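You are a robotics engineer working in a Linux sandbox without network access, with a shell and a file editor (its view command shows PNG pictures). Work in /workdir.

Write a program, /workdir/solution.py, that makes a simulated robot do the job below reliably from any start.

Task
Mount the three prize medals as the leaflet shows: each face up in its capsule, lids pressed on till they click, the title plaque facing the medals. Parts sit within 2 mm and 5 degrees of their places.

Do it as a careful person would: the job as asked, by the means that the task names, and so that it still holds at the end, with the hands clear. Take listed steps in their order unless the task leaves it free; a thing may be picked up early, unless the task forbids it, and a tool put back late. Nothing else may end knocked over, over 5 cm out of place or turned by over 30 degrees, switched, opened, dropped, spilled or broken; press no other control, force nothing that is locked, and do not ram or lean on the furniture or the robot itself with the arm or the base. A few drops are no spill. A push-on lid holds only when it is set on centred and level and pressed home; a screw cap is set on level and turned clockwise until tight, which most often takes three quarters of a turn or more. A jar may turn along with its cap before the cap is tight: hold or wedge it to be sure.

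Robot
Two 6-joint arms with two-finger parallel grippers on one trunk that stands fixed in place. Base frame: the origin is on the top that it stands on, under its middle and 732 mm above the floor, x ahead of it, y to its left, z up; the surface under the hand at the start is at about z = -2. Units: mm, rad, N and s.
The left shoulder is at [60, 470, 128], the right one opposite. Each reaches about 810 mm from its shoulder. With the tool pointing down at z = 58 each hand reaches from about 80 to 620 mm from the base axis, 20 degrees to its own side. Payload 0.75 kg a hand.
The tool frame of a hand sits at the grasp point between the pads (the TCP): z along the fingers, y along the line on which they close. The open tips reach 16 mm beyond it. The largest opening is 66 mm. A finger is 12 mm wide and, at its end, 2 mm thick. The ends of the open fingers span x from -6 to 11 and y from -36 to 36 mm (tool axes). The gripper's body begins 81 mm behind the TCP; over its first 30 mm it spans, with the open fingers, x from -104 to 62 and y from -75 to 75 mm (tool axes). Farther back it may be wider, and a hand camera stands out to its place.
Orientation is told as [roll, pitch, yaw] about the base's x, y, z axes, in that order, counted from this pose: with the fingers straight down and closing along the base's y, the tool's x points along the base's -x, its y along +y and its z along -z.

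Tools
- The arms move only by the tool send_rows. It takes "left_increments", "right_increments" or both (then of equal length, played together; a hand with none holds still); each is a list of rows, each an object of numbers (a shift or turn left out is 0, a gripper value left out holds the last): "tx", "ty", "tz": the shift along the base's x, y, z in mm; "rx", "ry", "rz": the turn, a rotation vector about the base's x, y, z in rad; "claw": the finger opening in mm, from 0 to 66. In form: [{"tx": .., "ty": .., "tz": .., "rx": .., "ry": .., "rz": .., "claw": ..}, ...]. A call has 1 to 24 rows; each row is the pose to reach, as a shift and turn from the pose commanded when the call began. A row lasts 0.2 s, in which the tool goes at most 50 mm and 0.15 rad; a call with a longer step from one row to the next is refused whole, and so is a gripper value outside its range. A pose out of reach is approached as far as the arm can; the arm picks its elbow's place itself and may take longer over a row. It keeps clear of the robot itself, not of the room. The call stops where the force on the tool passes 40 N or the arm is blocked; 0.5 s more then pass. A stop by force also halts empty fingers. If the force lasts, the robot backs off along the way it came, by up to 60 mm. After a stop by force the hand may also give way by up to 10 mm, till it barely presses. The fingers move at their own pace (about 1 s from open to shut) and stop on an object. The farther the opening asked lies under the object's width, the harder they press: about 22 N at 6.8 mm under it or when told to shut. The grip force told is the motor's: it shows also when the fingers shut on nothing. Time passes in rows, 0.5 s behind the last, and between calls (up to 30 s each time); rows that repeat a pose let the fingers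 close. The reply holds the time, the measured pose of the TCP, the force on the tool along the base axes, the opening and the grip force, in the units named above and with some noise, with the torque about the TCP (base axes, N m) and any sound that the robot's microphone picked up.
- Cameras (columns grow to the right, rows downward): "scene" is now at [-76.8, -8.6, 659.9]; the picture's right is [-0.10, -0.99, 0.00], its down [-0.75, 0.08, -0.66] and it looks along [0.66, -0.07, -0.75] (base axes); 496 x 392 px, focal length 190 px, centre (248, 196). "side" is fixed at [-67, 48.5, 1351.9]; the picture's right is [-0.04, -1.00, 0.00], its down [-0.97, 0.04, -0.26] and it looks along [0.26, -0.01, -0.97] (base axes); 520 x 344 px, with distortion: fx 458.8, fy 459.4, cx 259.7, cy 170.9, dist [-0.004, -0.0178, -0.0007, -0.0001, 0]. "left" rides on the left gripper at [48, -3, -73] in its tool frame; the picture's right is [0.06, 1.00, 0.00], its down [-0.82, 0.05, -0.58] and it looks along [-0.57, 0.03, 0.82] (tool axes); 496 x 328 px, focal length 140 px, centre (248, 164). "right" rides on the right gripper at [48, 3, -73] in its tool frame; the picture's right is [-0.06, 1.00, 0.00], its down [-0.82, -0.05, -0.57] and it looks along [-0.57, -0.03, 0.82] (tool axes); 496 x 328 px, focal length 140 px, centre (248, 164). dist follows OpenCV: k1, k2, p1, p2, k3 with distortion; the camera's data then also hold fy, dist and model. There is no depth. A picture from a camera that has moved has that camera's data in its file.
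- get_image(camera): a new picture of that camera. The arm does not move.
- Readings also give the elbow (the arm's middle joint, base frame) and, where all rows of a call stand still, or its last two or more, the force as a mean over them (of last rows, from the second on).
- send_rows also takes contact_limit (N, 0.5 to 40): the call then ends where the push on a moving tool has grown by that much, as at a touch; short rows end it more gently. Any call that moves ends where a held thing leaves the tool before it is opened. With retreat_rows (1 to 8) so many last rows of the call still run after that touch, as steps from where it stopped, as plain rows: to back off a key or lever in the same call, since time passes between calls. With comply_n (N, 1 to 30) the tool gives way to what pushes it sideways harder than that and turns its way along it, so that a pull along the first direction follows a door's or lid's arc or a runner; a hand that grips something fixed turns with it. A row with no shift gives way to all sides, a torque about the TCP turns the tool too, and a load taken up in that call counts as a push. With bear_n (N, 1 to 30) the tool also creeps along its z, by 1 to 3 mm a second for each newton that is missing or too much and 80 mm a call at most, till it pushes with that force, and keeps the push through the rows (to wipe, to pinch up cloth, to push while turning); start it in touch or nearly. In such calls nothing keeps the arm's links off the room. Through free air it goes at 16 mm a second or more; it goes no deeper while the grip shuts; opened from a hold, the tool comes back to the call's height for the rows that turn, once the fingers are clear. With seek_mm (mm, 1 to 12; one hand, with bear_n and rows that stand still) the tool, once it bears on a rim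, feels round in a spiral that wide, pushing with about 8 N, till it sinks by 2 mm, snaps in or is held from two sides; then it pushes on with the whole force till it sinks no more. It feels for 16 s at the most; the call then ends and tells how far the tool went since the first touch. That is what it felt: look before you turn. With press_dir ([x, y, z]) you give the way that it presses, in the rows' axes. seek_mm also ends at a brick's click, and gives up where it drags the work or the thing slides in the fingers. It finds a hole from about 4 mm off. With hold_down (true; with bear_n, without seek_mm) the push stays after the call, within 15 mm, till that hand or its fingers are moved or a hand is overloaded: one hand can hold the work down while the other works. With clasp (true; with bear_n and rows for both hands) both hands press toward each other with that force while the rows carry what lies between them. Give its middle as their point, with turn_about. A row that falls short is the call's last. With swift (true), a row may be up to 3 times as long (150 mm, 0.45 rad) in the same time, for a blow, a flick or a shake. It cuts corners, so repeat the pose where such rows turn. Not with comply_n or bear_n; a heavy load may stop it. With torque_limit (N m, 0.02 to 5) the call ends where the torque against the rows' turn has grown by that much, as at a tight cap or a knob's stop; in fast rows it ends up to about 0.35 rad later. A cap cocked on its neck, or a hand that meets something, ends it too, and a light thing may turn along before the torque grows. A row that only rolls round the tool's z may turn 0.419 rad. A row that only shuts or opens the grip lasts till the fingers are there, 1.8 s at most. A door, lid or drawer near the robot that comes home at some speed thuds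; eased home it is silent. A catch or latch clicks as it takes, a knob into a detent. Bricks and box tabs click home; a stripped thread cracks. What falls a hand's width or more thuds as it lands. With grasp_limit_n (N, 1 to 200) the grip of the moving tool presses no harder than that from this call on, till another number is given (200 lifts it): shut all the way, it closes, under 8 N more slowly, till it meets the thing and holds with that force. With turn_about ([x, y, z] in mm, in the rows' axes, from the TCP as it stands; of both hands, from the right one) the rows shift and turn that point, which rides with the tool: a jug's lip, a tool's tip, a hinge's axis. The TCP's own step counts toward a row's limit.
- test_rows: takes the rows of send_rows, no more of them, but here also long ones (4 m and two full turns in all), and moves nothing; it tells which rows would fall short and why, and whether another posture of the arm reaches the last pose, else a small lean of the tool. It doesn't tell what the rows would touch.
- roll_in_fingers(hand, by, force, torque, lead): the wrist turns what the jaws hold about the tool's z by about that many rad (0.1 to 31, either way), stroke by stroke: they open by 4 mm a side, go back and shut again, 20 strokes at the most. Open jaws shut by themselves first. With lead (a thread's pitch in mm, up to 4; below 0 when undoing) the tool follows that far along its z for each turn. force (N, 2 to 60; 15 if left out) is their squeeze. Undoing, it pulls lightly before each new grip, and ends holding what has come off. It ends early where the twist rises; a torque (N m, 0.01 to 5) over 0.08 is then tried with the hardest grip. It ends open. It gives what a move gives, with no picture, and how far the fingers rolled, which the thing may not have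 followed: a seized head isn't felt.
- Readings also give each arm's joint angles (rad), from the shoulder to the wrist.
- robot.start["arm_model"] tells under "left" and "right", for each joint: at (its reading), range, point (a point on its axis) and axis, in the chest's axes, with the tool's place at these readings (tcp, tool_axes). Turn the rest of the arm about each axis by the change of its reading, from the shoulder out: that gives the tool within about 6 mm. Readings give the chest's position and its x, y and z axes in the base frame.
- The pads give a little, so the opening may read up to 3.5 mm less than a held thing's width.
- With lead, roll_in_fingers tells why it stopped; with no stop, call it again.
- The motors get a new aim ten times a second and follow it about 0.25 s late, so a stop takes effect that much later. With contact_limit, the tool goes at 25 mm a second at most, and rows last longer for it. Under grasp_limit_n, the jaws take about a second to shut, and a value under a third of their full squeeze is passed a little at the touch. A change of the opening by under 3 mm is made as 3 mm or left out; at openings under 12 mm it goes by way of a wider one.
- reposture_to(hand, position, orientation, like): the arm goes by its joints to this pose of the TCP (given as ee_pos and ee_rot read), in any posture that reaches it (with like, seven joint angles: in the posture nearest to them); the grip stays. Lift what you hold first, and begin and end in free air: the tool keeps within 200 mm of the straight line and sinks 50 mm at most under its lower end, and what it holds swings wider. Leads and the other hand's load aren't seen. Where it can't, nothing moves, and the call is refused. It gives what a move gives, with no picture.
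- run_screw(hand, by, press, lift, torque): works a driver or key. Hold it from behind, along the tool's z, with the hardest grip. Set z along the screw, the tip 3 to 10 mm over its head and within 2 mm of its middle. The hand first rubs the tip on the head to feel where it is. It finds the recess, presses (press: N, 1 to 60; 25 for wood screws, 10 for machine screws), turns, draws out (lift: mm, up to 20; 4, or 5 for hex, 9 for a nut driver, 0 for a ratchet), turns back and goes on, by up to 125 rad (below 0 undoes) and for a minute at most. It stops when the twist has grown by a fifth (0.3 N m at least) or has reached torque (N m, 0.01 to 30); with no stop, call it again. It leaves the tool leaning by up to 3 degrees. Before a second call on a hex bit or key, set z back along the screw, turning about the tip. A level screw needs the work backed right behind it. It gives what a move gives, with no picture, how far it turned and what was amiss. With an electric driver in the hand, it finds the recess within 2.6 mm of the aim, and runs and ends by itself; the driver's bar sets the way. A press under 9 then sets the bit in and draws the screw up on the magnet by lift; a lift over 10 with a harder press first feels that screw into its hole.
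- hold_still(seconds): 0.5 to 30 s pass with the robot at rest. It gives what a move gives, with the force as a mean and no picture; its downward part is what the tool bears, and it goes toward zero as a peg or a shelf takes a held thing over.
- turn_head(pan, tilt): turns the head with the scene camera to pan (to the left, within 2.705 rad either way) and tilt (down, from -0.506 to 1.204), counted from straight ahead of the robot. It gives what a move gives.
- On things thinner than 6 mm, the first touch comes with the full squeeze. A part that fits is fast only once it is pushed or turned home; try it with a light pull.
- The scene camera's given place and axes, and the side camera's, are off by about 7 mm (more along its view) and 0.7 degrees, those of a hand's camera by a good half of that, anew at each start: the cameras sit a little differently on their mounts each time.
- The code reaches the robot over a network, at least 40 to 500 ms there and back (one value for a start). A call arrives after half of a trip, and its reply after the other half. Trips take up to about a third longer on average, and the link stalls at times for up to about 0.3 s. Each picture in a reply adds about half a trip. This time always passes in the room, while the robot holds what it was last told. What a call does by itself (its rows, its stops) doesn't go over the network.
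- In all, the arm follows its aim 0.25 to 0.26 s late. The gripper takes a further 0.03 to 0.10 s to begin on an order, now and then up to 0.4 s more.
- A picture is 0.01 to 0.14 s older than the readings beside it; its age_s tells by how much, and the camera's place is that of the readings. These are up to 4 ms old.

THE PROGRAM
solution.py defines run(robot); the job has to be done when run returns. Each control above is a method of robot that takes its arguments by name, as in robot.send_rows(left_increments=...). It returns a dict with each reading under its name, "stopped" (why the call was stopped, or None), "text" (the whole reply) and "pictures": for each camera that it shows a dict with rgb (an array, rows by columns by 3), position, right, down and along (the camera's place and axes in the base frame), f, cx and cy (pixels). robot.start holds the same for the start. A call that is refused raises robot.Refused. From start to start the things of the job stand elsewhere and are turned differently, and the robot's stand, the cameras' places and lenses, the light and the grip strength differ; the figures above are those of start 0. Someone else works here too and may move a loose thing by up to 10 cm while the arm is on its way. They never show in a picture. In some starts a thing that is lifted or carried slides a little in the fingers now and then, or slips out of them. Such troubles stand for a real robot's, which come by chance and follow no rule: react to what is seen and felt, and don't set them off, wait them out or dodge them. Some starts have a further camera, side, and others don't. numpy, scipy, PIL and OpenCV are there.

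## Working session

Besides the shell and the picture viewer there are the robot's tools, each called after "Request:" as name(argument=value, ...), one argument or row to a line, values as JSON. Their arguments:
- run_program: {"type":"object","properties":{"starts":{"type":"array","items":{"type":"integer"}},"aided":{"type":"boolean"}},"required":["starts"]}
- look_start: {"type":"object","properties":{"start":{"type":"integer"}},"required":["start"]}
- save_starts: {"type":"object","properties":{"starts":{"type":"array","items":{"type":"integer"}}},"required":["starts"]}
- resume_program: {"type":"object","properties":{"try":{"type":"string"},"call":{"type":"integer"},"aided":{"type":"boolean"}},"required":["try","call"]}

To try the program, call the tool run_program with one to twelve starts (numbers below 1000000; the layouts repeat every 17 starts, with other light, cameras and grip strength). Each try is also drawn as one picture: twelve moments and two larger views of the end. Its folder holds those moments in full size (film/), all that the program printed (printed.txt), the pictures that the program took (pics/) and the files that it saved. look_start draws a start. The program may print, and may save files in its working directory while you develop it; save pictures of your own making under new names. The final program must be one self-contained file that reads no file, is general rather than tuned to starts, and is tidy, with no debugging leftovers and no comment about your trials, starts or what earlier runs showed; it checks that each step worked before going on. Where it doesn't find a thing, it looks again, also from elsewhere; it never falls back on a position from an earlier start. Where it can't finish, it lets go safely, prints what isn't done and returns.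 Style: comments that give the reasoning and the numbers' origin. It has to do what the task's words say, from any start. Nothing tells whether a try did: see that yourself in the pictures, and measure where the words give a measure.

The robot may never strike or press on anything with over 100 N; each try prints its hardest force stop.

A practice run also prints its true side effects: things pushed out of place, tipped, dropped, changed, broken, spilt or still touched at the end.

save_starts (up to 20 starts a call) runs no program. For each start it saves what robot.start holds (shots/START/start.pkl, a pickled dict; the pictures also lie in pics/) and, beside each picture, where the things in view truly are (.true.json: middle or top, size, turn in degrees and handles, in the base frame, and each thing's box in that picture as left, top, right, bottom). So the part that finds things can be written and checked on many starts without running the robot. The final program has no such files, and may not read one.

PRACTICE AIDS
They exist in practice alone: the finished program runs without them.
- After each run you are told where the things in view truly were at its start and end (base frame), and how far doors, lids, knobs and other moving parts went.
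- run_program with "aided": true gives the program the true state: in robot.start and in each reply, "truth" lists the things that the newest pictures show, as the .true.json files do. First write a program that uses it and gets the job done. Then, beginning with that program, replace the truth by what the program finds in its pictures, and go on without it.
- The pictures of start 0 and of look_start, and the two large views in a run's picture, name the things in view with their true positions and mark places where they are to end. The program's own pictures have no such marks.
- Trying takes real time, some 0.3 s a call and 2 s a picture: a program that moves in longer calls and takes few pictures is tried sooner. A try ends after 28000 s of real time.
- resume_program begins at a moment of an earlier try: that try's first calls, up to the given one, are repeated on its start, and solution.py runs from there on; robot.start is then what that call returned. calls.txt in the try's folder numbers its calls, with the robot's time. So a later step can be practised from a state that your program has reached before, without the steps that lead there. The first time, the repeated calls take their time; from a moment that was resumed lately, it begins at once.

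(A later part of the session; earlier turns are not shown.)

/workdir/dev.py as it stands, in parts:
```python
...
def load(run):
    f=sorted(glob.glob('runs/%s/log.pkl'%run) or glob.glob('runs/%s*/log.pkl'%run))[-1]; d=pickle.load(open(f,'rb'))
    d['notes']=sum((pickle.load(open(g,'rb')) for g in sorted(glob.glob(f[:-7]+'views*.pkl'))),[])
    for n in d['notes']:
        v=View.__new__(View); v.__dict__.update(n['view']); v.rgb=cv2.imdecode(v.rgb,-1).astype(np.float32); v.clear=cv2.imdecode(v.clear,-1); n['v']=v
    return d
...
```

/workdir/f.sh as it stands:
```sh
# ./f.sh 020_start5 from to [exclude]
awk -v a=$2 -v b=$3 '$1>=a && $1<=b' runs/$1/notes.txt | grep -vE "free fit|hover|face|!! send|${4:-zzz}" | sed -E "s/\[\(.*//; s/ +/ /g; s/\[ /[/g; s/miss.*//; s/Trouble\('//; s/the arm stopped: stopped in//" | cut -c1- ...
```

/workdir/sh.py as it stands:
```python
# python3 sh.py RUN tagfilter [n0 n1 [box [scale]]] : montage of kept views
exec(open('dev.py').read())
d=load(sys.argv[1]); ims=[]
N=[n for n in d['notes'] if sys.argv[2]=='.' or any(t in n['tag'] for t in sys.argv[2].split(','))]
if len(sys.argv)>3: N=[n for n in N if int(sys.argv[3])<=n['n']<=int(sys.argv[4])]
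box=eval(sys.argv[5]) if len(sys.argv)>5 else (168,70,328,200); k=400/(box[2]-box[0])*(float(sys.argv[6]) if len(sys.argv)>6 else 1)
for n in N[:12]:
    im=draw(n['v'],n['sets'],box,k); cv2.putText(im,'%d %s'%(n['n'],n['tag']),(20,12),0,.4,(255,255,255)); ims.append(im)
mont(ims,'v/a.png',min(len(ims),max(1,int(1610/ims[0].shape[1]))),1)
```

```bash
cd /workdir && ./f.sh 023_start103 280 320 pre; ./f.sh 023_start103 470 520 pre; ./f.sh 023_start105 62 95;  ./f.sh 023_start111 100 215 "pre|held|measure"; grep -h face runs/023_start10[78]/notes.txt | cut -c1-120
```

```text
281 sunk [-0.6 -0.6 -0.7] tips 29.40 F [-3.1 -6.2 7.7] at [-10.4 -1. 27. ] t3.9 TRUE [-9.8 -2.8 30.9] t9
290 touch 3.58 F [-0.1 -2.1 10.2] at [-9.9 -0.4 27.7] t0.0 TRUE [-9.9 -2. 29.9] t8
298 TROUBLE large lid  row 1 (right hand): the held thing left the tool; the commanded pose is now the measured one')
306 touch -5.17 F [-0.7 -3.6 3.2] at [-9.9 -0.4 27.7] t0.0 TRUE [-10. -1. 29.9] t6

470 measure 0.69 22 at [133.2 216.7 0. ] t0.0 TRUE [132.8 214.9 0.4] t0 y0 
473 measure 0.53 17 at [132.5 217.3 0. ] t0.0 TRUE [132.8 214.9 0.4] t0 y0 
479 grip 3.10 jump [0.3 -0. -0.1]
480 TROUBLE title plaque  row 5 (left hand): the held thing left the tool; the commanded pose is now the measured one')
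501 found title plaque 0.18 0.46 at [134.7 217.8 -0.2] t1.2 TRUE [133.1 216.9 0.4] t0 y0
501 PLAN title plaque 2.05 left yaw -89.54 lean 0.12 direct True
504 measure 0.56 18 at [134. 218.2 -0. ] t0.0 TRUE [132.8 216.9 0.4] t0 y0 
507 measure 0.62 20 at [133.2 218.9 0. ] t0.0 TRUE [132.8 216.9 0.4] t0 y0 
513 grip 3.10 jump [-0.1 -1.3 0.2]
515 held [5.8 0. 35.9] d [-0.9 0.1 -1.6] True at [134.2 219.3 21.1] t0.9 TRUE [133.7 217.7 21.4] t1 y0 
517 held [4.9 -0. 36. ] d [-0.9 0.1 -0.5] True at [62.7 -4.1 45.5] t6.3 TRUE [63.1 -5.3 46.5] t4 y0 

67 found small cup 0.23 0.69 at [176.6 241.4 -3.8] t32.9 TRUE [178.1 240.7 -4.7] t32
67 PLAN small cup 4.01 left yaw -18.97 lean 1.15 direct False
70 measure 0.95 91 at [176. 241.6 -1.9] t33.3 TRUE [178. 240.8 -4.7] t32 
73 measure 0.64 122 at [176.5 241.4 -3.3] t34.5 TRUE [177.9 240.9 -4.6] t32 
75 TROUBLE small cup it does not show between the fingers')
75 PLAN small cup 4.84 left yaw -19.00 lean 1.15 direct False
78 measure 0.93 89 at [176.2 241.9 -2.2] t33.3 TRUE [178. 240.8 -4.7] t32 
81 measure 0.67 128 at [176.1 241.9 -2.8] t34.5 TRUE [177.9 240.9 -4.6] t32 
83 TROUBLE small cup it does not show between the fingers')
83 PLAN small cup 5.84 left yaw -18.99 lean 1.15 direct False
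86 measure 0.92 88 at [175.9 242. -1.9] t33.4 TRUE [178. 240.8 -4.7] t32 
89 measure 0.74 143 at [178.1 241.2 -5.1] t32.3 TRUE [178.1 240.8 -4.8] t32 
91 pre [0. -0.7 0.1] 0.50 err [-0.8 -2. -1.7] 
93 pre [-0. -0.4 -0.2] 0.53 err [1.1 1. -0.7] 
95 grip 37.10 jump [0.5 1. 0.4]

104 verify 0.97 [-0.1 0.8 0.2] at [-10.5 0.8 16.2] t0.4 TRUE [-10.4 1. 15.9] t0 
104 PLAN small cup 0.05 left yaw -69.32 lean 0.00 direct True
113 grip 37.40 jump [-0. 0.2 0. ]
127 bite [-0.5 1.2 -5.8] F [-0.6 2.6 0.2]
128 slid [-0.5 1.3 -5.9] of [-0.8 2.5 -0. ] F [0.9 -1.4 1.9]
130 sunk [0.1 0.2 0.1] tips 25.05 F [1.7 -2.6 5.8] at [-10.3 76.2 16.1] t6.2 TRUE [-9.8 76.2 16. ] t1
135 verify 0.98 [-0.2 0.8 0. ] at [-10.6 76.8 16. ] t0.4 TRUE [-10.1 77. 15.9] t0 
135 PLAN medium cup 1.20 left yaw -54.03 lean 0.00 direct False
144 grip 44.10 jump [0.4 0.1 0.1]
157 PLAN medium cup 0.03 right yaw 83.52 lean 0.00 direct True
170 grip 44.40 jump [0.6 -0.1 -0.3]
178 bite [-1. 0.1 -2.1] F [-0.5 -0.7 4. ]
179 slid [-0.7 -0.7 -2.2] of [-1.2 -2.3 -0. ] F [2.7 0.8 2.5]
181 sunk [-0.3 -1.2 -0.8] tips 25.57 F [1.4 0.4 5. ] at [-10.7 -79.2 15.2] t4.5 TRUE [-10.4 -77.4 15.9] t0
186 verify 0.99 [-0. -0.7 0.4] at [-10.4 -78.7 16.4] t0.3 TRUE [-10.7 -78. 15.9] t0 
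186 PLAN large medal 0.05 right yaw 60.17 lean 0.00 direct True
195 grip 43.80 jump [-0.2 -0.1 0.7]
209 sunk [-1. -1.5 3.8] tips 33.20 F [0.3 -0.4 1.9] at [-11.4 -0.8 31.5] t5.1 TRUE [-11.3 0.2 29.9] t5 y4

385   face -1 0.72754574 0.4805325 at [-11.5  -0.4  27.7] t0.0 TRUE [-11.7  -1.7  26.9] t0 y0
391   face 2 0.61079127 0.42743823 at [-10.7  76.6  27.8] t0.0 TRUE [-11.5  76.3  26.9] t0 y3
405   face -2 0.7423671 0.512438 at [-10.3 -78.1  28. ] t0.0 TRUE [ -9.9 -77.7  26.9] t0 y-2
338   face 2 0.7887023 0.53139955 at [-10.6  -0.3  27.5] t0.0 TRUE [-10.5   1.2  27.9] t0 y2
344   face 0 0.59624016 0.483885 at [-10.8  77.1  27.5] t0.0 TRUE [-10.5  77.5  27.9] t0 y-1
346   face 0 0.63827366 0.53932285 at [-10.8  77.1  27.5] t0.0 TRUE [-10.5  77.5  27.9] t0 y-1
352   face -2 0.8340074 0.5995965 at [-10.6 -78.9  27.7] t0.0 TRUE [-11.1 -79.2  27.9] t0 y-3
```

```bash
cd /workdir && cat > cl.py <<'EOF'
# python3 cl.py RUN n0 n1 [thing]: raw calls
import pickle,sys,numpy as np
C=pickle.load(open('runs/%s/log.pkl'%sys.argv[1],'rb'))['calls']
for i in range(int(sys.argv[2]),int(sys.argv[3])):
    n,k,r=C[i]; s='left' if 'left_increments' in k or k.get('hand')=='left' else 'right'
    if n=='get_image': print(i+1,'img',*[(t['centre'],t['tilt']) for t in r.get('truth',[]) if t['name'] in sys.argv[4:]]); continue
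    if n=='test_rows': continue
    R=k.get(s+'_increments',[{}]); print(i+1,n[:4],s[0],len(R),R[-1].get('claw'),k.get('grasp_limit_n'),'w',r[s+'_gripper_width'],r[s+'_finger_force'],r[s+'_ee_pos'],r[s+'_force'],(r['stopped'] or '')[:14])
EOF
python3 cl.py 023_start103 272 308 "large capsule lid"; ./f.sh 023_start103 255 281;  python3 sh.py 023_start103 held,hover,sunk 255 281
```

```text
273 send r 3 None None w 57.0 9.9 [257.7, -59.0, 71.8] [-2.5, -6.8, 0.0] 
274 send r 10 None None w 57.0 10.4 [255.9, -57.0, 63.7] [1.3, -0.5, 2.7] 
275 img ([250.0, -65.0, 48.0], 9)
276 send r 10 None None w 57.0 10.4 [257.8, -58.8, 63.7] [0.9, 1.7, 2.6] 
277 img ([251.0, -66.0, 48.0], 8)
278 send r 4 None None w 57.0 10.2 [257.4, -59.8, 56.6] [-0.1, -0.3, 1.7] 
279 send r 3 None None w 57.0 10.2 [257.1, -59.9, 56.1] [-2.4, -6.2, 1.6] 
280 send r 5 None None w 57.4 11.0 [257.4, -58.1, 51.4] [-3.1, -6.2, 7.7] 
281 img ([251.0, -67.0, 40.0], 9)
282 send r 2 None None w 57.0 10.6 [257.3, -58.1, 50.6] [0.3, 2.3, -1.2] 
283 send r 1 64.0 200 w 64.0 0.1 [257.3, -58.9, 51.0] [-0.1, -0.5, -2.3] 
284 send r 5 None None w 64.0 0.1 [257.8, -59.5, 64.0] [0.1, -1.1, -4.3] 
285 send r 4 66.0 None w 64.0 0.0 [257.4, -60.5, 92.7] [-0.6, -0.1, -3.8] 
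286 send r 5 14.0 None w 13.6 0.0 [256.4, -58.6, 76.5] [3.7, 8.7, -0.5] 
287 send r 10 None None w 13.6 0.1 [256.0, -56.6, 67.0] [1.6, 1.7, 3.2] 
288 img ([251.0, -66.0, 40.0], 9)
289 send r 7 None None w 13.6 0.1 [255.4, -56.6, 62.5] [-0.1, -2.1, 10.2] 
290 img ([251.0, -66.0, 39.0], 8)
291 send r 5 None None w 13.6 0.1 [255.9, -58.4, 80.0] [-0.1, -0.5, -4.2] 
292 send r 21 66.0 None w 65.8 0.0 [256.8, -62.3, 74.0] [2.5, 7.5, -0.1] 
293 send r 10 None None w 65.8 0.1 [258.5, -62.2, 65.3] [1.4, 0.4, 2.7] 
294 img ([251.0, -66.0, 40.0], 8)
295 send r 5 None None w 65.8 0.2 [256.5, -65.1, 54.4] [-1.9, -3.5, -0.1] 
296 send r 2 None None w 65.8 0.1 [256.4, -65.3, 54.3] [1.1, 1.6, -0.7] 
297 send r 1 57.0 5 w 57.4 7.0 [256.9, -64.7, 54.4] [1.4, 0.7, 0.5] 
298 send r 2 None None w 56.7 25.9 [257.2, -64.0, 54.7] [1.2, 2.2, -0.6] stopped in row
299 send r 4 None None w 56.7 25.0 [256.0, -68.5, 77.5] [-0.4, -0.6, -3.6] 
300 repo r 1 None None w 56.7 25.9 [256.1, -68.1, 77.9] [-0.1, 0.2, -1.3] 
301 repo l 1 None None w 66.1 0.0 [291.0, 430.6, 239.1] [0.5, -0.4, 0.0] 
302 send r 21 14.0 None w 57.4 6.8 [256.8, -59.1, 77.3] [-0.7, -1.9, -0.3] 
303 send r 10 None None w 57.4 6.9 [257.2, -56.4, 68.3] [0.6, 0.8, 1.6] 
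304 img ([253.0, -62.0, 54.0], 8)
305 send r 7 None None w 57.4 6.9 [254.9, -59.3, 53.7] [-0.7, -3.6, 3.2] 
306 img ([251.0, -65.0, 39.0], 6)
307 send r 5 None None w 57.4 7.2 [255.1, -59.7, 71.3] [-0.7, 0.3, -4.3] 
308 send r 4 None None w 57.4 7.1 [255.9, -59.7, 92.6] [0.1, -1.4, -4.6] 
257 PLAN large lid 0.55 right yaw 63.21 lean -0.25 direct True
260 measure 1.00 96 at [-46.4 -319.5 -3. ] t15.3 TRUE [-46.1 -319.3 -2.9] t22 
263 measure 0.95 91 at [-45.9 -318.8 -3.8] t17.8 TRUE [-46.1 -319.1 -2.9] t22 
265 pre [-0.4 -0.2 0.2] 0.97 err [-0.7 0.1 -0.1] 
267 grip 57.00 jump [-0.9 -0.1 -0.2]
269 held [1.3 0.5 18.9] d [0.5 0.1 -0.1] True at [-47.6 -318.6 23.3] t18.2 TRUE [-47.1 -319.1 23.1] t22 
272 held [1.4 0.5 18.5] d [0.1 -0.4 -0.1] True at [-10.9 -5.4 53.5] t5.0 TRUE [-10.7 -5.7 52.9] t8 
278 bite [-0.1 -1.1 -3.3] F [-0.1 -0.3 1.7]
279 slid [-0.5 -1.3 -3.7] of [1. 2.4 0. ] F [-2.4 -6.2 1.6]
281 sunk [-0.6 -0.6 -0.7] tips 29.40 F [-3.1 -6.2 7.7] at [-10.4 -1. 27. ] t3.9 TRUE [-9.8 -2.8 30.9] t9
```

View /workdir/v/a.png

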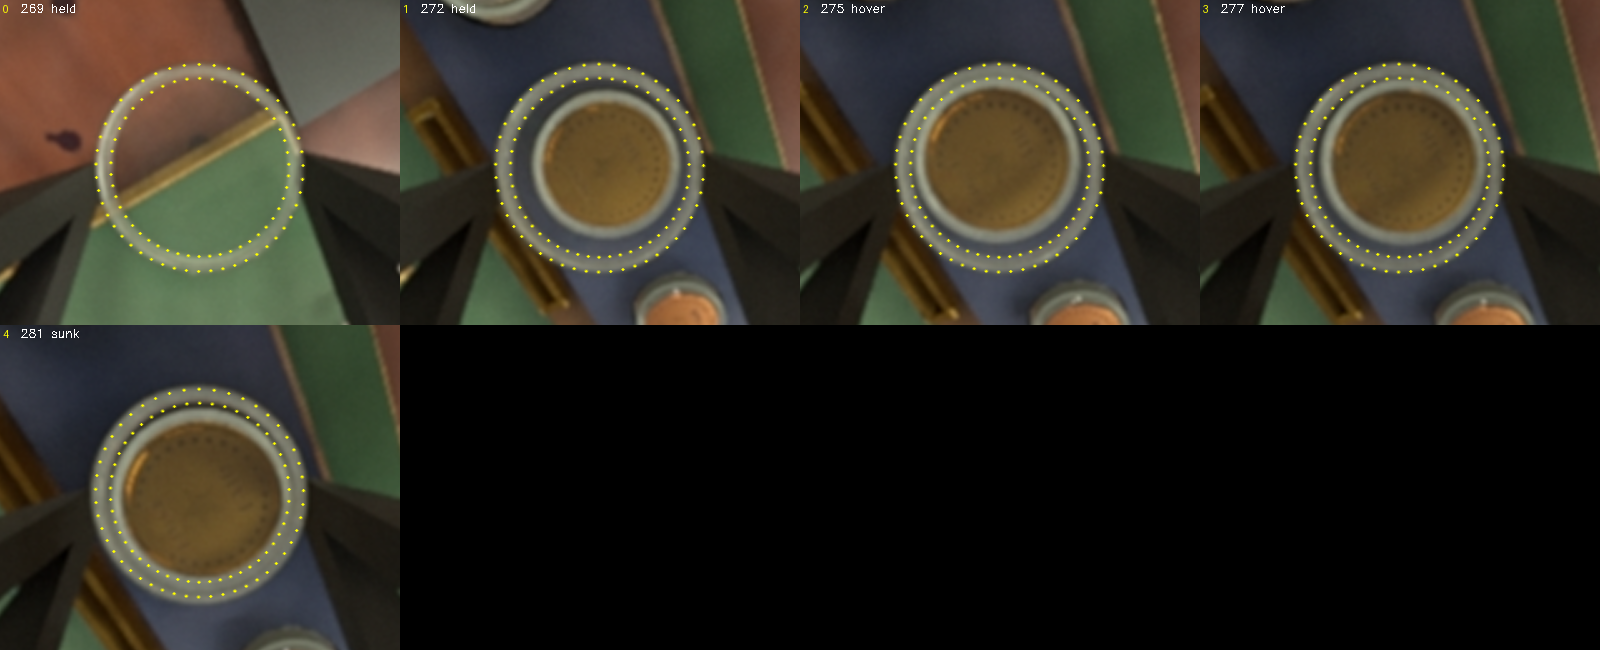

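```bash
cd /workdir && ls && wc -l p*.py && cat p1_geom.py p3_arm.py
```

```text
arm0.py
arm1.py
ba.py
ba2.py
ba3.py
ba4.py
cal.py
cl.py
dev.py
e.py
ed.py
em.py
f.sh
fa.py
face_large.npy
face_medium.npy
face_small.npy
fb.py
fing.pkl
fing.py
id.py
kin.py
mk.sh
mont.py
nt.sh
o1.txt
o2.txt
old
ov.py
p1_geom.py
p2_vision.py
p3_arm.py
p4_job.py
pics
rec.py
res.py
runs
sh.py
shots
solution.py
start0
t.py
t2.py
t3.py
t4.py
t5.py
t_run.py
tab.pkl
tr.py
v
x1.py
x2.py
  112 p1_geom.py
  416 p2_vision.py
  288 p3_arm.py
  701 p4_job.py
 1517 total
import itertools

import cv2
import numpy as np
from scipy.ndimage import gaussian_filter1d
from scipy.spatial.transform import Rotation

UP = np.array([0.0, 0.0, 1.0])
DOWN = np.diag([-1.0, 1.0, -1.0])  # the tool's axes at roll = pitch = yaw = 0
inv, norm = np.linalg.inv, np.linalg.norm


def turn(vector):
    return cv2.Rodrigues(np.asarray(vector, float))[0]


def turn_vector(matrix):
    return Rotation.from_matrix(matrix).as_rotvec()


def pose(rotation=np.eye(3), position=(0, 0, 0)):
    result = np.eye(4)
    result[:3, :3], result[:3, 3] = rotation, position
    return result


def nudge(x):
    """A small motion from three shifts and a rotation vector."""
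    return pose(turn(x[3:6]), x[:3])


def gap(a, b):
    """Shift and rotation vector from pose a to pose b, in their common frame."""
    return np.r_[b[:3, 3] - a[:3, 3], turn_vector(b[:3, :3] @ a[:3, :3].T)]


def shifted(a, shift):
    return pose(a[:3, :3], a[:3, 3] + shift)


def apply(a, points):
    return np.asarray(points, float) @ a[:3, :3].T + a[:3, 3]


def unit(vector):
    return vector / (norm(vector, axis=-1, keepdims=True) + 1e-12)


def wrap(angle):
    return (angle + np.pi) % (2 * np.pi) - np.pi


def tilt(a):
    return np.arccos(min(a[2, 2], 1.0))


def heading(a):
    return np.arctan2(a[1, 0] - a[0, 1], a[0, 0] + a[1, 1])


def level(position, yaw=0.0):
    return pose(turn(yaw * UP), position)


class Kinematics:
    """The arm's joint model as robot.start gives it (its third joint is a dummy)."""

    JOINTS = [0, 1, 3, 4, 5, 6]

    def __init__(self, start, side):
        model, chest = start["arm_model"][side], np.array(start["chest position"])
        self.zero = np.array(model["at"])[self.JOINTS]
        self.limits = np.array(model["range"])[self.JOINTS]
        self.points = np.array(model["point"])[self.JOINTS] + chest
        self.axes = unit(np.array(model["axis"])[self.JOINTS])
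        self.tool = pose(turn(turn_vector(np.array(model["tool_axes"]).T)), model["tcp"] + chest)

    def chain(self, q):
        """The tool's pose, and a point on each joint's axis and its direction."""
        link, points, axes = np.eye(4), [], []
        for point, axis, angle in zip(self.points, self.axes, q - self.zero):
            points.append(apply(link, point))
            axes.append(link[:3, :3] @ axis)
            rotation = turn(axis * angle)
            link = link @ pose(rotation, point - rotation @ point)
        return link @ self.tool, np.array(points), np.array(axes)

    def forward(self, q):
        return self.chain(q)[0]

    def jacobian(self, q):
        tool, points, axes = self.chain(q)
        return tool, np.vstack([np.cross(axes, tool[:3, 3] - points).T, axes.T])

    def posture(self, target):
        """Rough joint angles for a pose with the tool about down: elbow up, wrist unflipped."""
        way = target[:3, 3] - self.points[0]
        swing = np.arctan2(way[1], way[0])
        twist = wrap(heading(target @ pose(DOWN)) - swing)
        return np.array([swing * np.sign(self.axes[0, 2]), 0.3, 1.8, 0, 1.0, twist * np.sign(self.axes[5, 2])])

    def inverse(self, target, q):
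        """Joint angles near q for a pose, or None where there are none."""
        for _ in range(40):
            tool, jacobian = self.jacobian(q)
            step = np.linalg.lstsq(jacobian, gap(tool, target), rcond=None)[0]
            q = q + step * min(1.0, 0.3 / (abs(step).max() + 1e-12))
            if abs(step).max() < 1e-6:
                return q
        return None




TIPS = np.array([3.3, 0.0, 15.5])  # the point between the fingers' ends, in the tool's frame


def hand(point, yaw, lean=0.0):
    """The tool's pose with its tips at a point; with a positive lean it points ahead."""
    return pose(turn(yaw * UP) @ turn((0, -lean, 0)) @ DOWN, point) @ pose(position=-TIPS)


class Trouble(Exception):
    """A step did not work out."""


class Hopeless(Exception):
    """Trying again will not help."""


class Arm:
    """One arm with its camera. All poses are true ones, in the stand's frame.

    The readings are off by degrees, so a Kalman filter learns the errors from the
    pictures. Its state: six joint offsets, the camera's seat on the hand (6), the
    base against the board (4), the board against the stand (3), and each joint's
    play, which is new after every move.
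    """

    SIGMA = np.array([0.012, 0.015, 0.015, 0.05, 0.05, 0.06] + [4, 4, 8] + [0.007] * 3 + [10, 10, 10, 0.02]
                     + [0.7, 0.7, 0.003] + [0.0007, 0.001, 0.001, 0.002, 0.004, 0.002])
    # Measured on the arm: a joint stops short of its command by BAND (rad), shoulder
    # and elbow give way by SAG (rad per mm of lever to the wrist), and each joint is
    # a spring of STIFFNESS (N mm per rad).
    BAND = np.array([4.3, 10.5, 7.5, 2.2, 1.7, 4]) * 1e-3
    SAG = np.array([0, 41e-6, 35e-6, 0, 0, 0])
    STIFFNESS = np.array([43, 170, 150, 10, 37, 10]) * 1e3

    def __init__(self, robot, side):
        self.robot, self.side, self.sign = robot, side, 1 if side == "left" else -1
        self.model = Kinematics(robot.start, side)
        self.clicks = 0
        self.read(robot.start)
        self.nominal_mount = inv(self.model.forward(self.q)) @ View(robot.start["pictures"][side]).camera
        self.base, self.state, self.covariance = np.eye(4), np.zeros(25), np.diag(self.SIGMA ** 2)
        self.command, self.trim, self.parked = None, np.zeros(6), False
        rest = pose(DOWN, (290, self.sign * 430, 240))
        self.rest = self.model.inverse(rest, self.model.posture(rest))
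        self.part, self.held, self.grip_yaw = None, None, 0.0

    def read(self, reply):
        """Joint angles from the readings, each weighted by its noise."""
        self.width, self.force = reply[self.side + "_gripper_width"], np.array(reply[self.side + "_force"])
        self.clicks += "snap" in str(reply.get("heard"))
        q = np.array(reply[self.side + "_joint angles"])[Kinematics.JOINTS]
        rotation = Rotation.from_euler("xyz", reply[self.side + "_ee_rot"]).as_matrix() @ DOWN
        tool, jacobian = self.model.jacobian(q)
        weights = np.repeat([1 / 0.1, 1 / 0.003], 3)
        error = gap(tool, pose(rotation, reply[self.side + "_ee_pos"])) * weights
        self.q = q + np.linalg.lstsq(np.vstack([jacobian * weights[:, None], np.eye(6) / 0.001]),
                                     np.r_[error, np.zeros(6)], rcond=None)[0]

    def board(self, state):
        return level((state[16], state[17], 0), state[18])

    def frame(self, state):
        return self.board(state) @ level(state[12:15], state[15]) @ self.base

    def mount(self, state):
        return self.nominal_mount @ nudge(state[6:12])

    def tool(self, q=None, state=None):
        q, state = self.q if q is None else q, self.state if state is None else state
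        return self.frame(state) @ self.model.forward(q + state[:6] + state[19:])

    def tips_z(self):
        """The height of the fingertips' lowest corner."""
        return apply(self.tool(), [(x, 0, TIPS[2]) for x in (-1.0, 7.5)])[:, 2].min()

    def bearing(self, point):
        """The direction from the shoulder to a point."""
        way = point - apply(self.frame(self.state), self.model.points[0])
        return np.arctan2(way[1], way[0])

    def joints(self, target, near=None):
        """The joint readings at which the tool truly has this pose."""
        target = inv(self.frame(self.state)) @ target
        q = self.model.inverse(target, self.model.posture(target) if near is None else near)
        if q is not None:
            q = q - self.state[:6] - self.state[19:]
        if q is None or (q < self.model.limits[:, 0] + 0.04).any() or (q > self.model.limits[:, 1] - 0.04).any():
            raise Trouble("out of reach")
        return q

    def picture(self):
        view = View(self.robot.get_image(camera=self.side)["pictures"][self.side])
        view.q, view.width = self.model.inverse(view.camera @ inv(self.nominal_mount), self.q), self.width
        if view.q is None:
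            view.q = self.q
        return view

    def fit_mount(self, views):
        """Find the camera's seat from the outline of the open fingers."""
        rows, view = finger_outline(views[0].width), views[0]
        darkness = np.mean([np.log(view.rgb + 10) @ np.float32(DARK) for view in views], 0)
        points = apply(inv(self.nominal_mount), rows[:, :3])
        along = unit(view.pixels(apply(inv(self.nominal_mount), rows[:, :3] + rows[:, 3:6])) - view.pixels(points))
        inward = along[:, ::-1] * (1, -1)
        shifts = np.mgrid[-10:10.1:0.75, -10:10.1:0.75, -21:21.1:1.5].reshape(3, -1).T
        pixels = view.pixels(points - shifts[:, None])
        contrast = view.sample(pixels + inward, darkness) - view.sample(pixels - inward, darkness)
        start = np.zeros(25)
        start[6:9] = shifts[np.clip(contrast, -0.1, 0.3).mean(1).argmax()]
        terms = [(view, lambda eye: rows, lambda x: inv(self.mount(x))) for view in views]
        fit = Fit(terms, np.diag(self.SIGMA ** 2), (3, 2, 2), start)
        note(self.side, 'mount', fit.share, fit.x[6:9])  #D
        if fit.share < 0.45:
            raise Trouble("the fingers do not show")
        self.state, self.covariance = fit.x, fit.covariance

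    def locate(self, view, covered=()):
        """Correct the filter by the edges of stand and board, and give the view its true pose."""
        self.state[19:], self.covariance[19:], self.covariance[:, 19:] = 0, 0, 0
        self.covariance[19:, 19:] = np.diag(self.SIGMA[19:] ** 2)
        self.covariance[:6, :6] += np.eye(6) * 0.0004 ** 2
        mount = self.mount(self.state)
        for side in (1, -1):
            finger = view.pixels(apply(inv(mount), [(x, side * (view.width / 2 + y), z) for x, y, z in
                                                    ((8.5, 0, 15.5), (-1.5, 0, 15.5), (-20, 4, -35))]))
            edge = view.centre[0] + side * 300
            view.hide(np.vstack([finger, (edge, finger[0, 1] + 20), (edge, 400), (finger[2, 0], 400)]), 2)
        view.camera, unhidden = self.tool(view.q) @ mount, view.clear.copy()
        for points in covered:
            view.hide(view.project(points), 2)

        def stand(x):
            return inv(self.tool(view.q, self.state + x) @ self.mount(self.state + x))

        terms = [(view, crisp_outline, stand), (view, board_outline, lambda x: stand(x) @ self.board(self.state + x))]
        fit, least = Fit(terms, self.covariance, (8, 4, 2, 2)), 0.5
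        if self.covariance[5, 5] > 0.03 ** 2:  # nothing is learnt yet: the edges may lie 50 px off
            least = 0.6
            for start in np.random.default_rng(0).multivariate_normal(np.zeros(25), self.covariance, 150):
                if fit.share < 0.72 or fit.hits < 100:
                    fit = max(fit, Fit(terms, self.covariance, (24, 16, 8, 4, 2, 2), start), key=lambda fit: fit.hits)
        view.located = fit.hits > 25 and fit.share > least
        view.info = [(int(g.sum()), len(g)) for g in fit.good]  #D
        if view.located:
            self.state, self.covariance = self.state + fit.x, fit.covariance
        view.tool, view.clear = self.tool(view.q), unhidden
        view.camera = view.tool @ self.mount(self.state)

    def allow_shift(self):
        """Stand and board are loose: after a touch, let the filter find them anew."""
        for index, sigma in ((12, 0.3), (13, 0.3), (15, 0.001), (16, 1.0), (17, 1.0), (18, 0.008)):
            self.covariance[index, index] += sigma ** 2

    def sag(self, q):
        _, points, axes = self.model.chain(q)
        return self.SAG * (np.cross(points[4] - points, -UP) * axes).sum(1)

    def sync(self, q):
        """Rows count from the last command, which no reading tells. This sets it outright."""
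        command = q - self.sag(q)
        target = self.model.forward(command)
        self.read(self.robot.reposture_to(
            hand=self.side, position=target[:3, 3].tolist(), like=np.insert(command, 2, 0).tolist(),
            orientation=Rotation.from_matrix(target[:3, :3] @ DOWN).as_euler("xyz").tolist()))
        self.command = command

    def rows(self, commands, **more):
        origin = self.model.forward(self.command)
        rows = [dict(zip(("tx", "ty", "tz", "rx", "ry", "rz"), gap(origin, self.model.forward(q)).tolist()), **more)
                for q in commands]
        return {self.side + "_increments": rows}

    def keeps_clear(self, target):
        """Near its shoulder the hand may meet the robot's own body. The robot is asked, with 10 mm to spare."""
        way = (target[:3, 3] - apply(self.frame(self.state), self.model.points[0])) * (1, 1, 0)
        if norm(way) > 260:
            return True
        commands = [self.joints(shifted(target, z * UP - 10 * unit(way))) for z in (70, 0)]
        return "short" not in self.robot.test_rows(**self.rows(commands))["text"]

    def send(self, commands, claw=None, **options):
        """Play joint commands as rows, with more between them where a step is too long for one row."""
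        path = []
        for a, b in zip([self.command] + commands, commands):
            way = gap(self.model.forward(a), self.model.forward(b))
            path += list(np.linspace(a, b, int(max(norm(way[:3]) / 45, norm(way[3:]) / 0.14)) + 2)[1:])
        fingers = {} if claw is None else {"claw": float(claw)}
        for first in range(0, len(path), 24):
            commands = path[first:first + 24]
            reply = self.robot.send_rows(**self.rows(commands, **fingers), **options)
            self.read(reply)
            self.command, self.parked = commands[-1], False
            if reply["stopped"] or "out of reach" in reply["text"]:
                self.command = None
                raise Trouble(f"the arm stopped: {reply['stopped'] or 'out of reach'}")

    def leg(self, q, target, speed):
        """Postures from q to a pose, easing in and out: on the straight line, or by the joints where it fails."""
        start, path = self.tool(q), [q]
        way = gap(start, target)
        count = int(1.3 * max(norm(way[:3]), 290 * norm(way[3:])) / speed) + 2
        shares = np.arange(1, count + 1) / count
        shares -= 0.3 * np.sin(2 * np.pi * shares) / (2 * np.pi)
        try:
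            for step in shares[:, None] * way:
                path.append(self.joints(pose(turn(step[3:]) @ start[:3, :3], start[:3, 3] + step[:3]), path[-1]))
            return path[1:]
        except Trouble:
            return list(q + shares[:, None] * (self.joints(target) - q))

    def move(self, *targets, claw=None, speed=32.0):
        """Go through the poses, with sag and friction offset."""
        path = [self.q]
        for target in targets:
            path += self.leg(path[-1], target, speed)
        commands = [q - self.sag(q) + np.clip((q - before) / 1e-3, -1, 1) * self.BAND
                    for before, q in zip(path, path[1:])]
        self.send(commands + commands[-1:], claw)
        if norm(gap(self.tool(), targets[-1])[:3]) > 15:
            self.command = None
            raise Trouble("the arm fell short")

    def settle(self, target, rise, gain):
        """Come down on a pose the same way each time, so that friction repeats and can be trimmed."""
        q = self.joints(target, self.q)
        up = self.joints(shifted(target, rise * UP), q) - q
        aside = np.array([0.006, 0, 0, 0.008, 0, 0.012])  # gives the joints that a descent leaves still a side to come from
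        band, end = np.where(aside > 0, 1, -np.sign(up)) * self.BAND, q - self.sag(q) + self.trim
        top = end + up - band
        self.send([top, top - aside, top - aside, top + 2 * band * (aside > 0)]
                  + [end + up * left + band for left in (0.75, 0.5, 0.25, 0, 0, 0)])
        self.miss = q - self.q  #D
        self.trim = np.clip(self.trim + gain * (q - self.q), -0.02, 0.02)

    def sink_line(self, point):
        """How a point on the hand moves for each mm that the shoulder lowers it."""
        _, points, axes = self.model.chain(self.q)
        frame = self.frame(self.state)
        way = np.cross(frame[:3, :3] @ axes[1], point - apply(frame, points[1]))
        return way / -way[2]

    def sink(self, depth):
        """Lower the tool by the shoulder alone, so that the other joints stay where they stuck."""
        step = np.eye(6)[1] * depth / -self.model.jacobian(self.q)[1][2, 1]
        count = int(abs(depth) / 2.5) + 1
        self.send([self.command + step * min(k / count, 1) for k in range(1, count + 2)])

    def slide(self, shift, twist=0.0):
        """Move the tips sideways and turn them about the vertical by the wrist alone, which keeps their height."""
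        tool, jacobian = self.model.jacobian(self.q)
        jacobian[:3] += np.cross(jacobian[3:].T, tool[:3, :3] @ TIPS).T
        step = np.linalg.solve(jacobian[[0, 1, 5], 3:], np.r_[(shift @ self.frame(self.state)[:3, :3])[:2], twist])
        step = np.r_[0, 0, 0, step + np.clip(step / 0.004, -1, 1) * self.BAND[3:]]
        self.send([self.command + step * share for share in (0.5, 1, 1)])

    def push(self, q, force):
        """Bear straight down from the posture q. A command that merely lay deeper would also push sideways."""
        give = -force * self.model.jacobian(q)[1][2] / self.STIFFNESS
        command = q - self.sag(q) + give + np.clip(give / 0.02, -1, 1) * self.BAND
        self.send([(self.command + command) / 2, command, command])

    def grip(self, claw, force=200, ease=0.0):
        """Move the fingers with the joints unloaded; a joint on the verge of sliding would jump."""
        rest = self.q - self.sag(self.q) - ease * self.BAND * np.eye(6)[1]
        self.send([rest] * 2)
        self.send([rest], claw, grasp_limit_n=force)

    def rise(self, height, speed=15.0):
        """Up till the tips are at least this high: straight, or by the shoulder alone if the arm is stretched."""
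        lift = height - apply(self.tool(), TIPS)[2]
        if lift > 4 and self.q[2] < 0.65:
            self.sink(-lift)
        elif lift > 4:
            self.move(shifted(self.tool(), lift * UP), speed=speed)

    def park(self):
        if not self.parked:
            self.rise(70)
            self.move(self.tool(self.rest), claw=66)
            self.parked = True

    def regain(self):
        """A stop resets the commands of both arms. Take command again; the arm that was stopped first rises."""
        if self.command is None:
            self.read(self.robot.send_rows(**{self.side + "_increments": [{"tz": z} for z in (8, 16, 24, 32)]}))
        self.sync(self.q)
```

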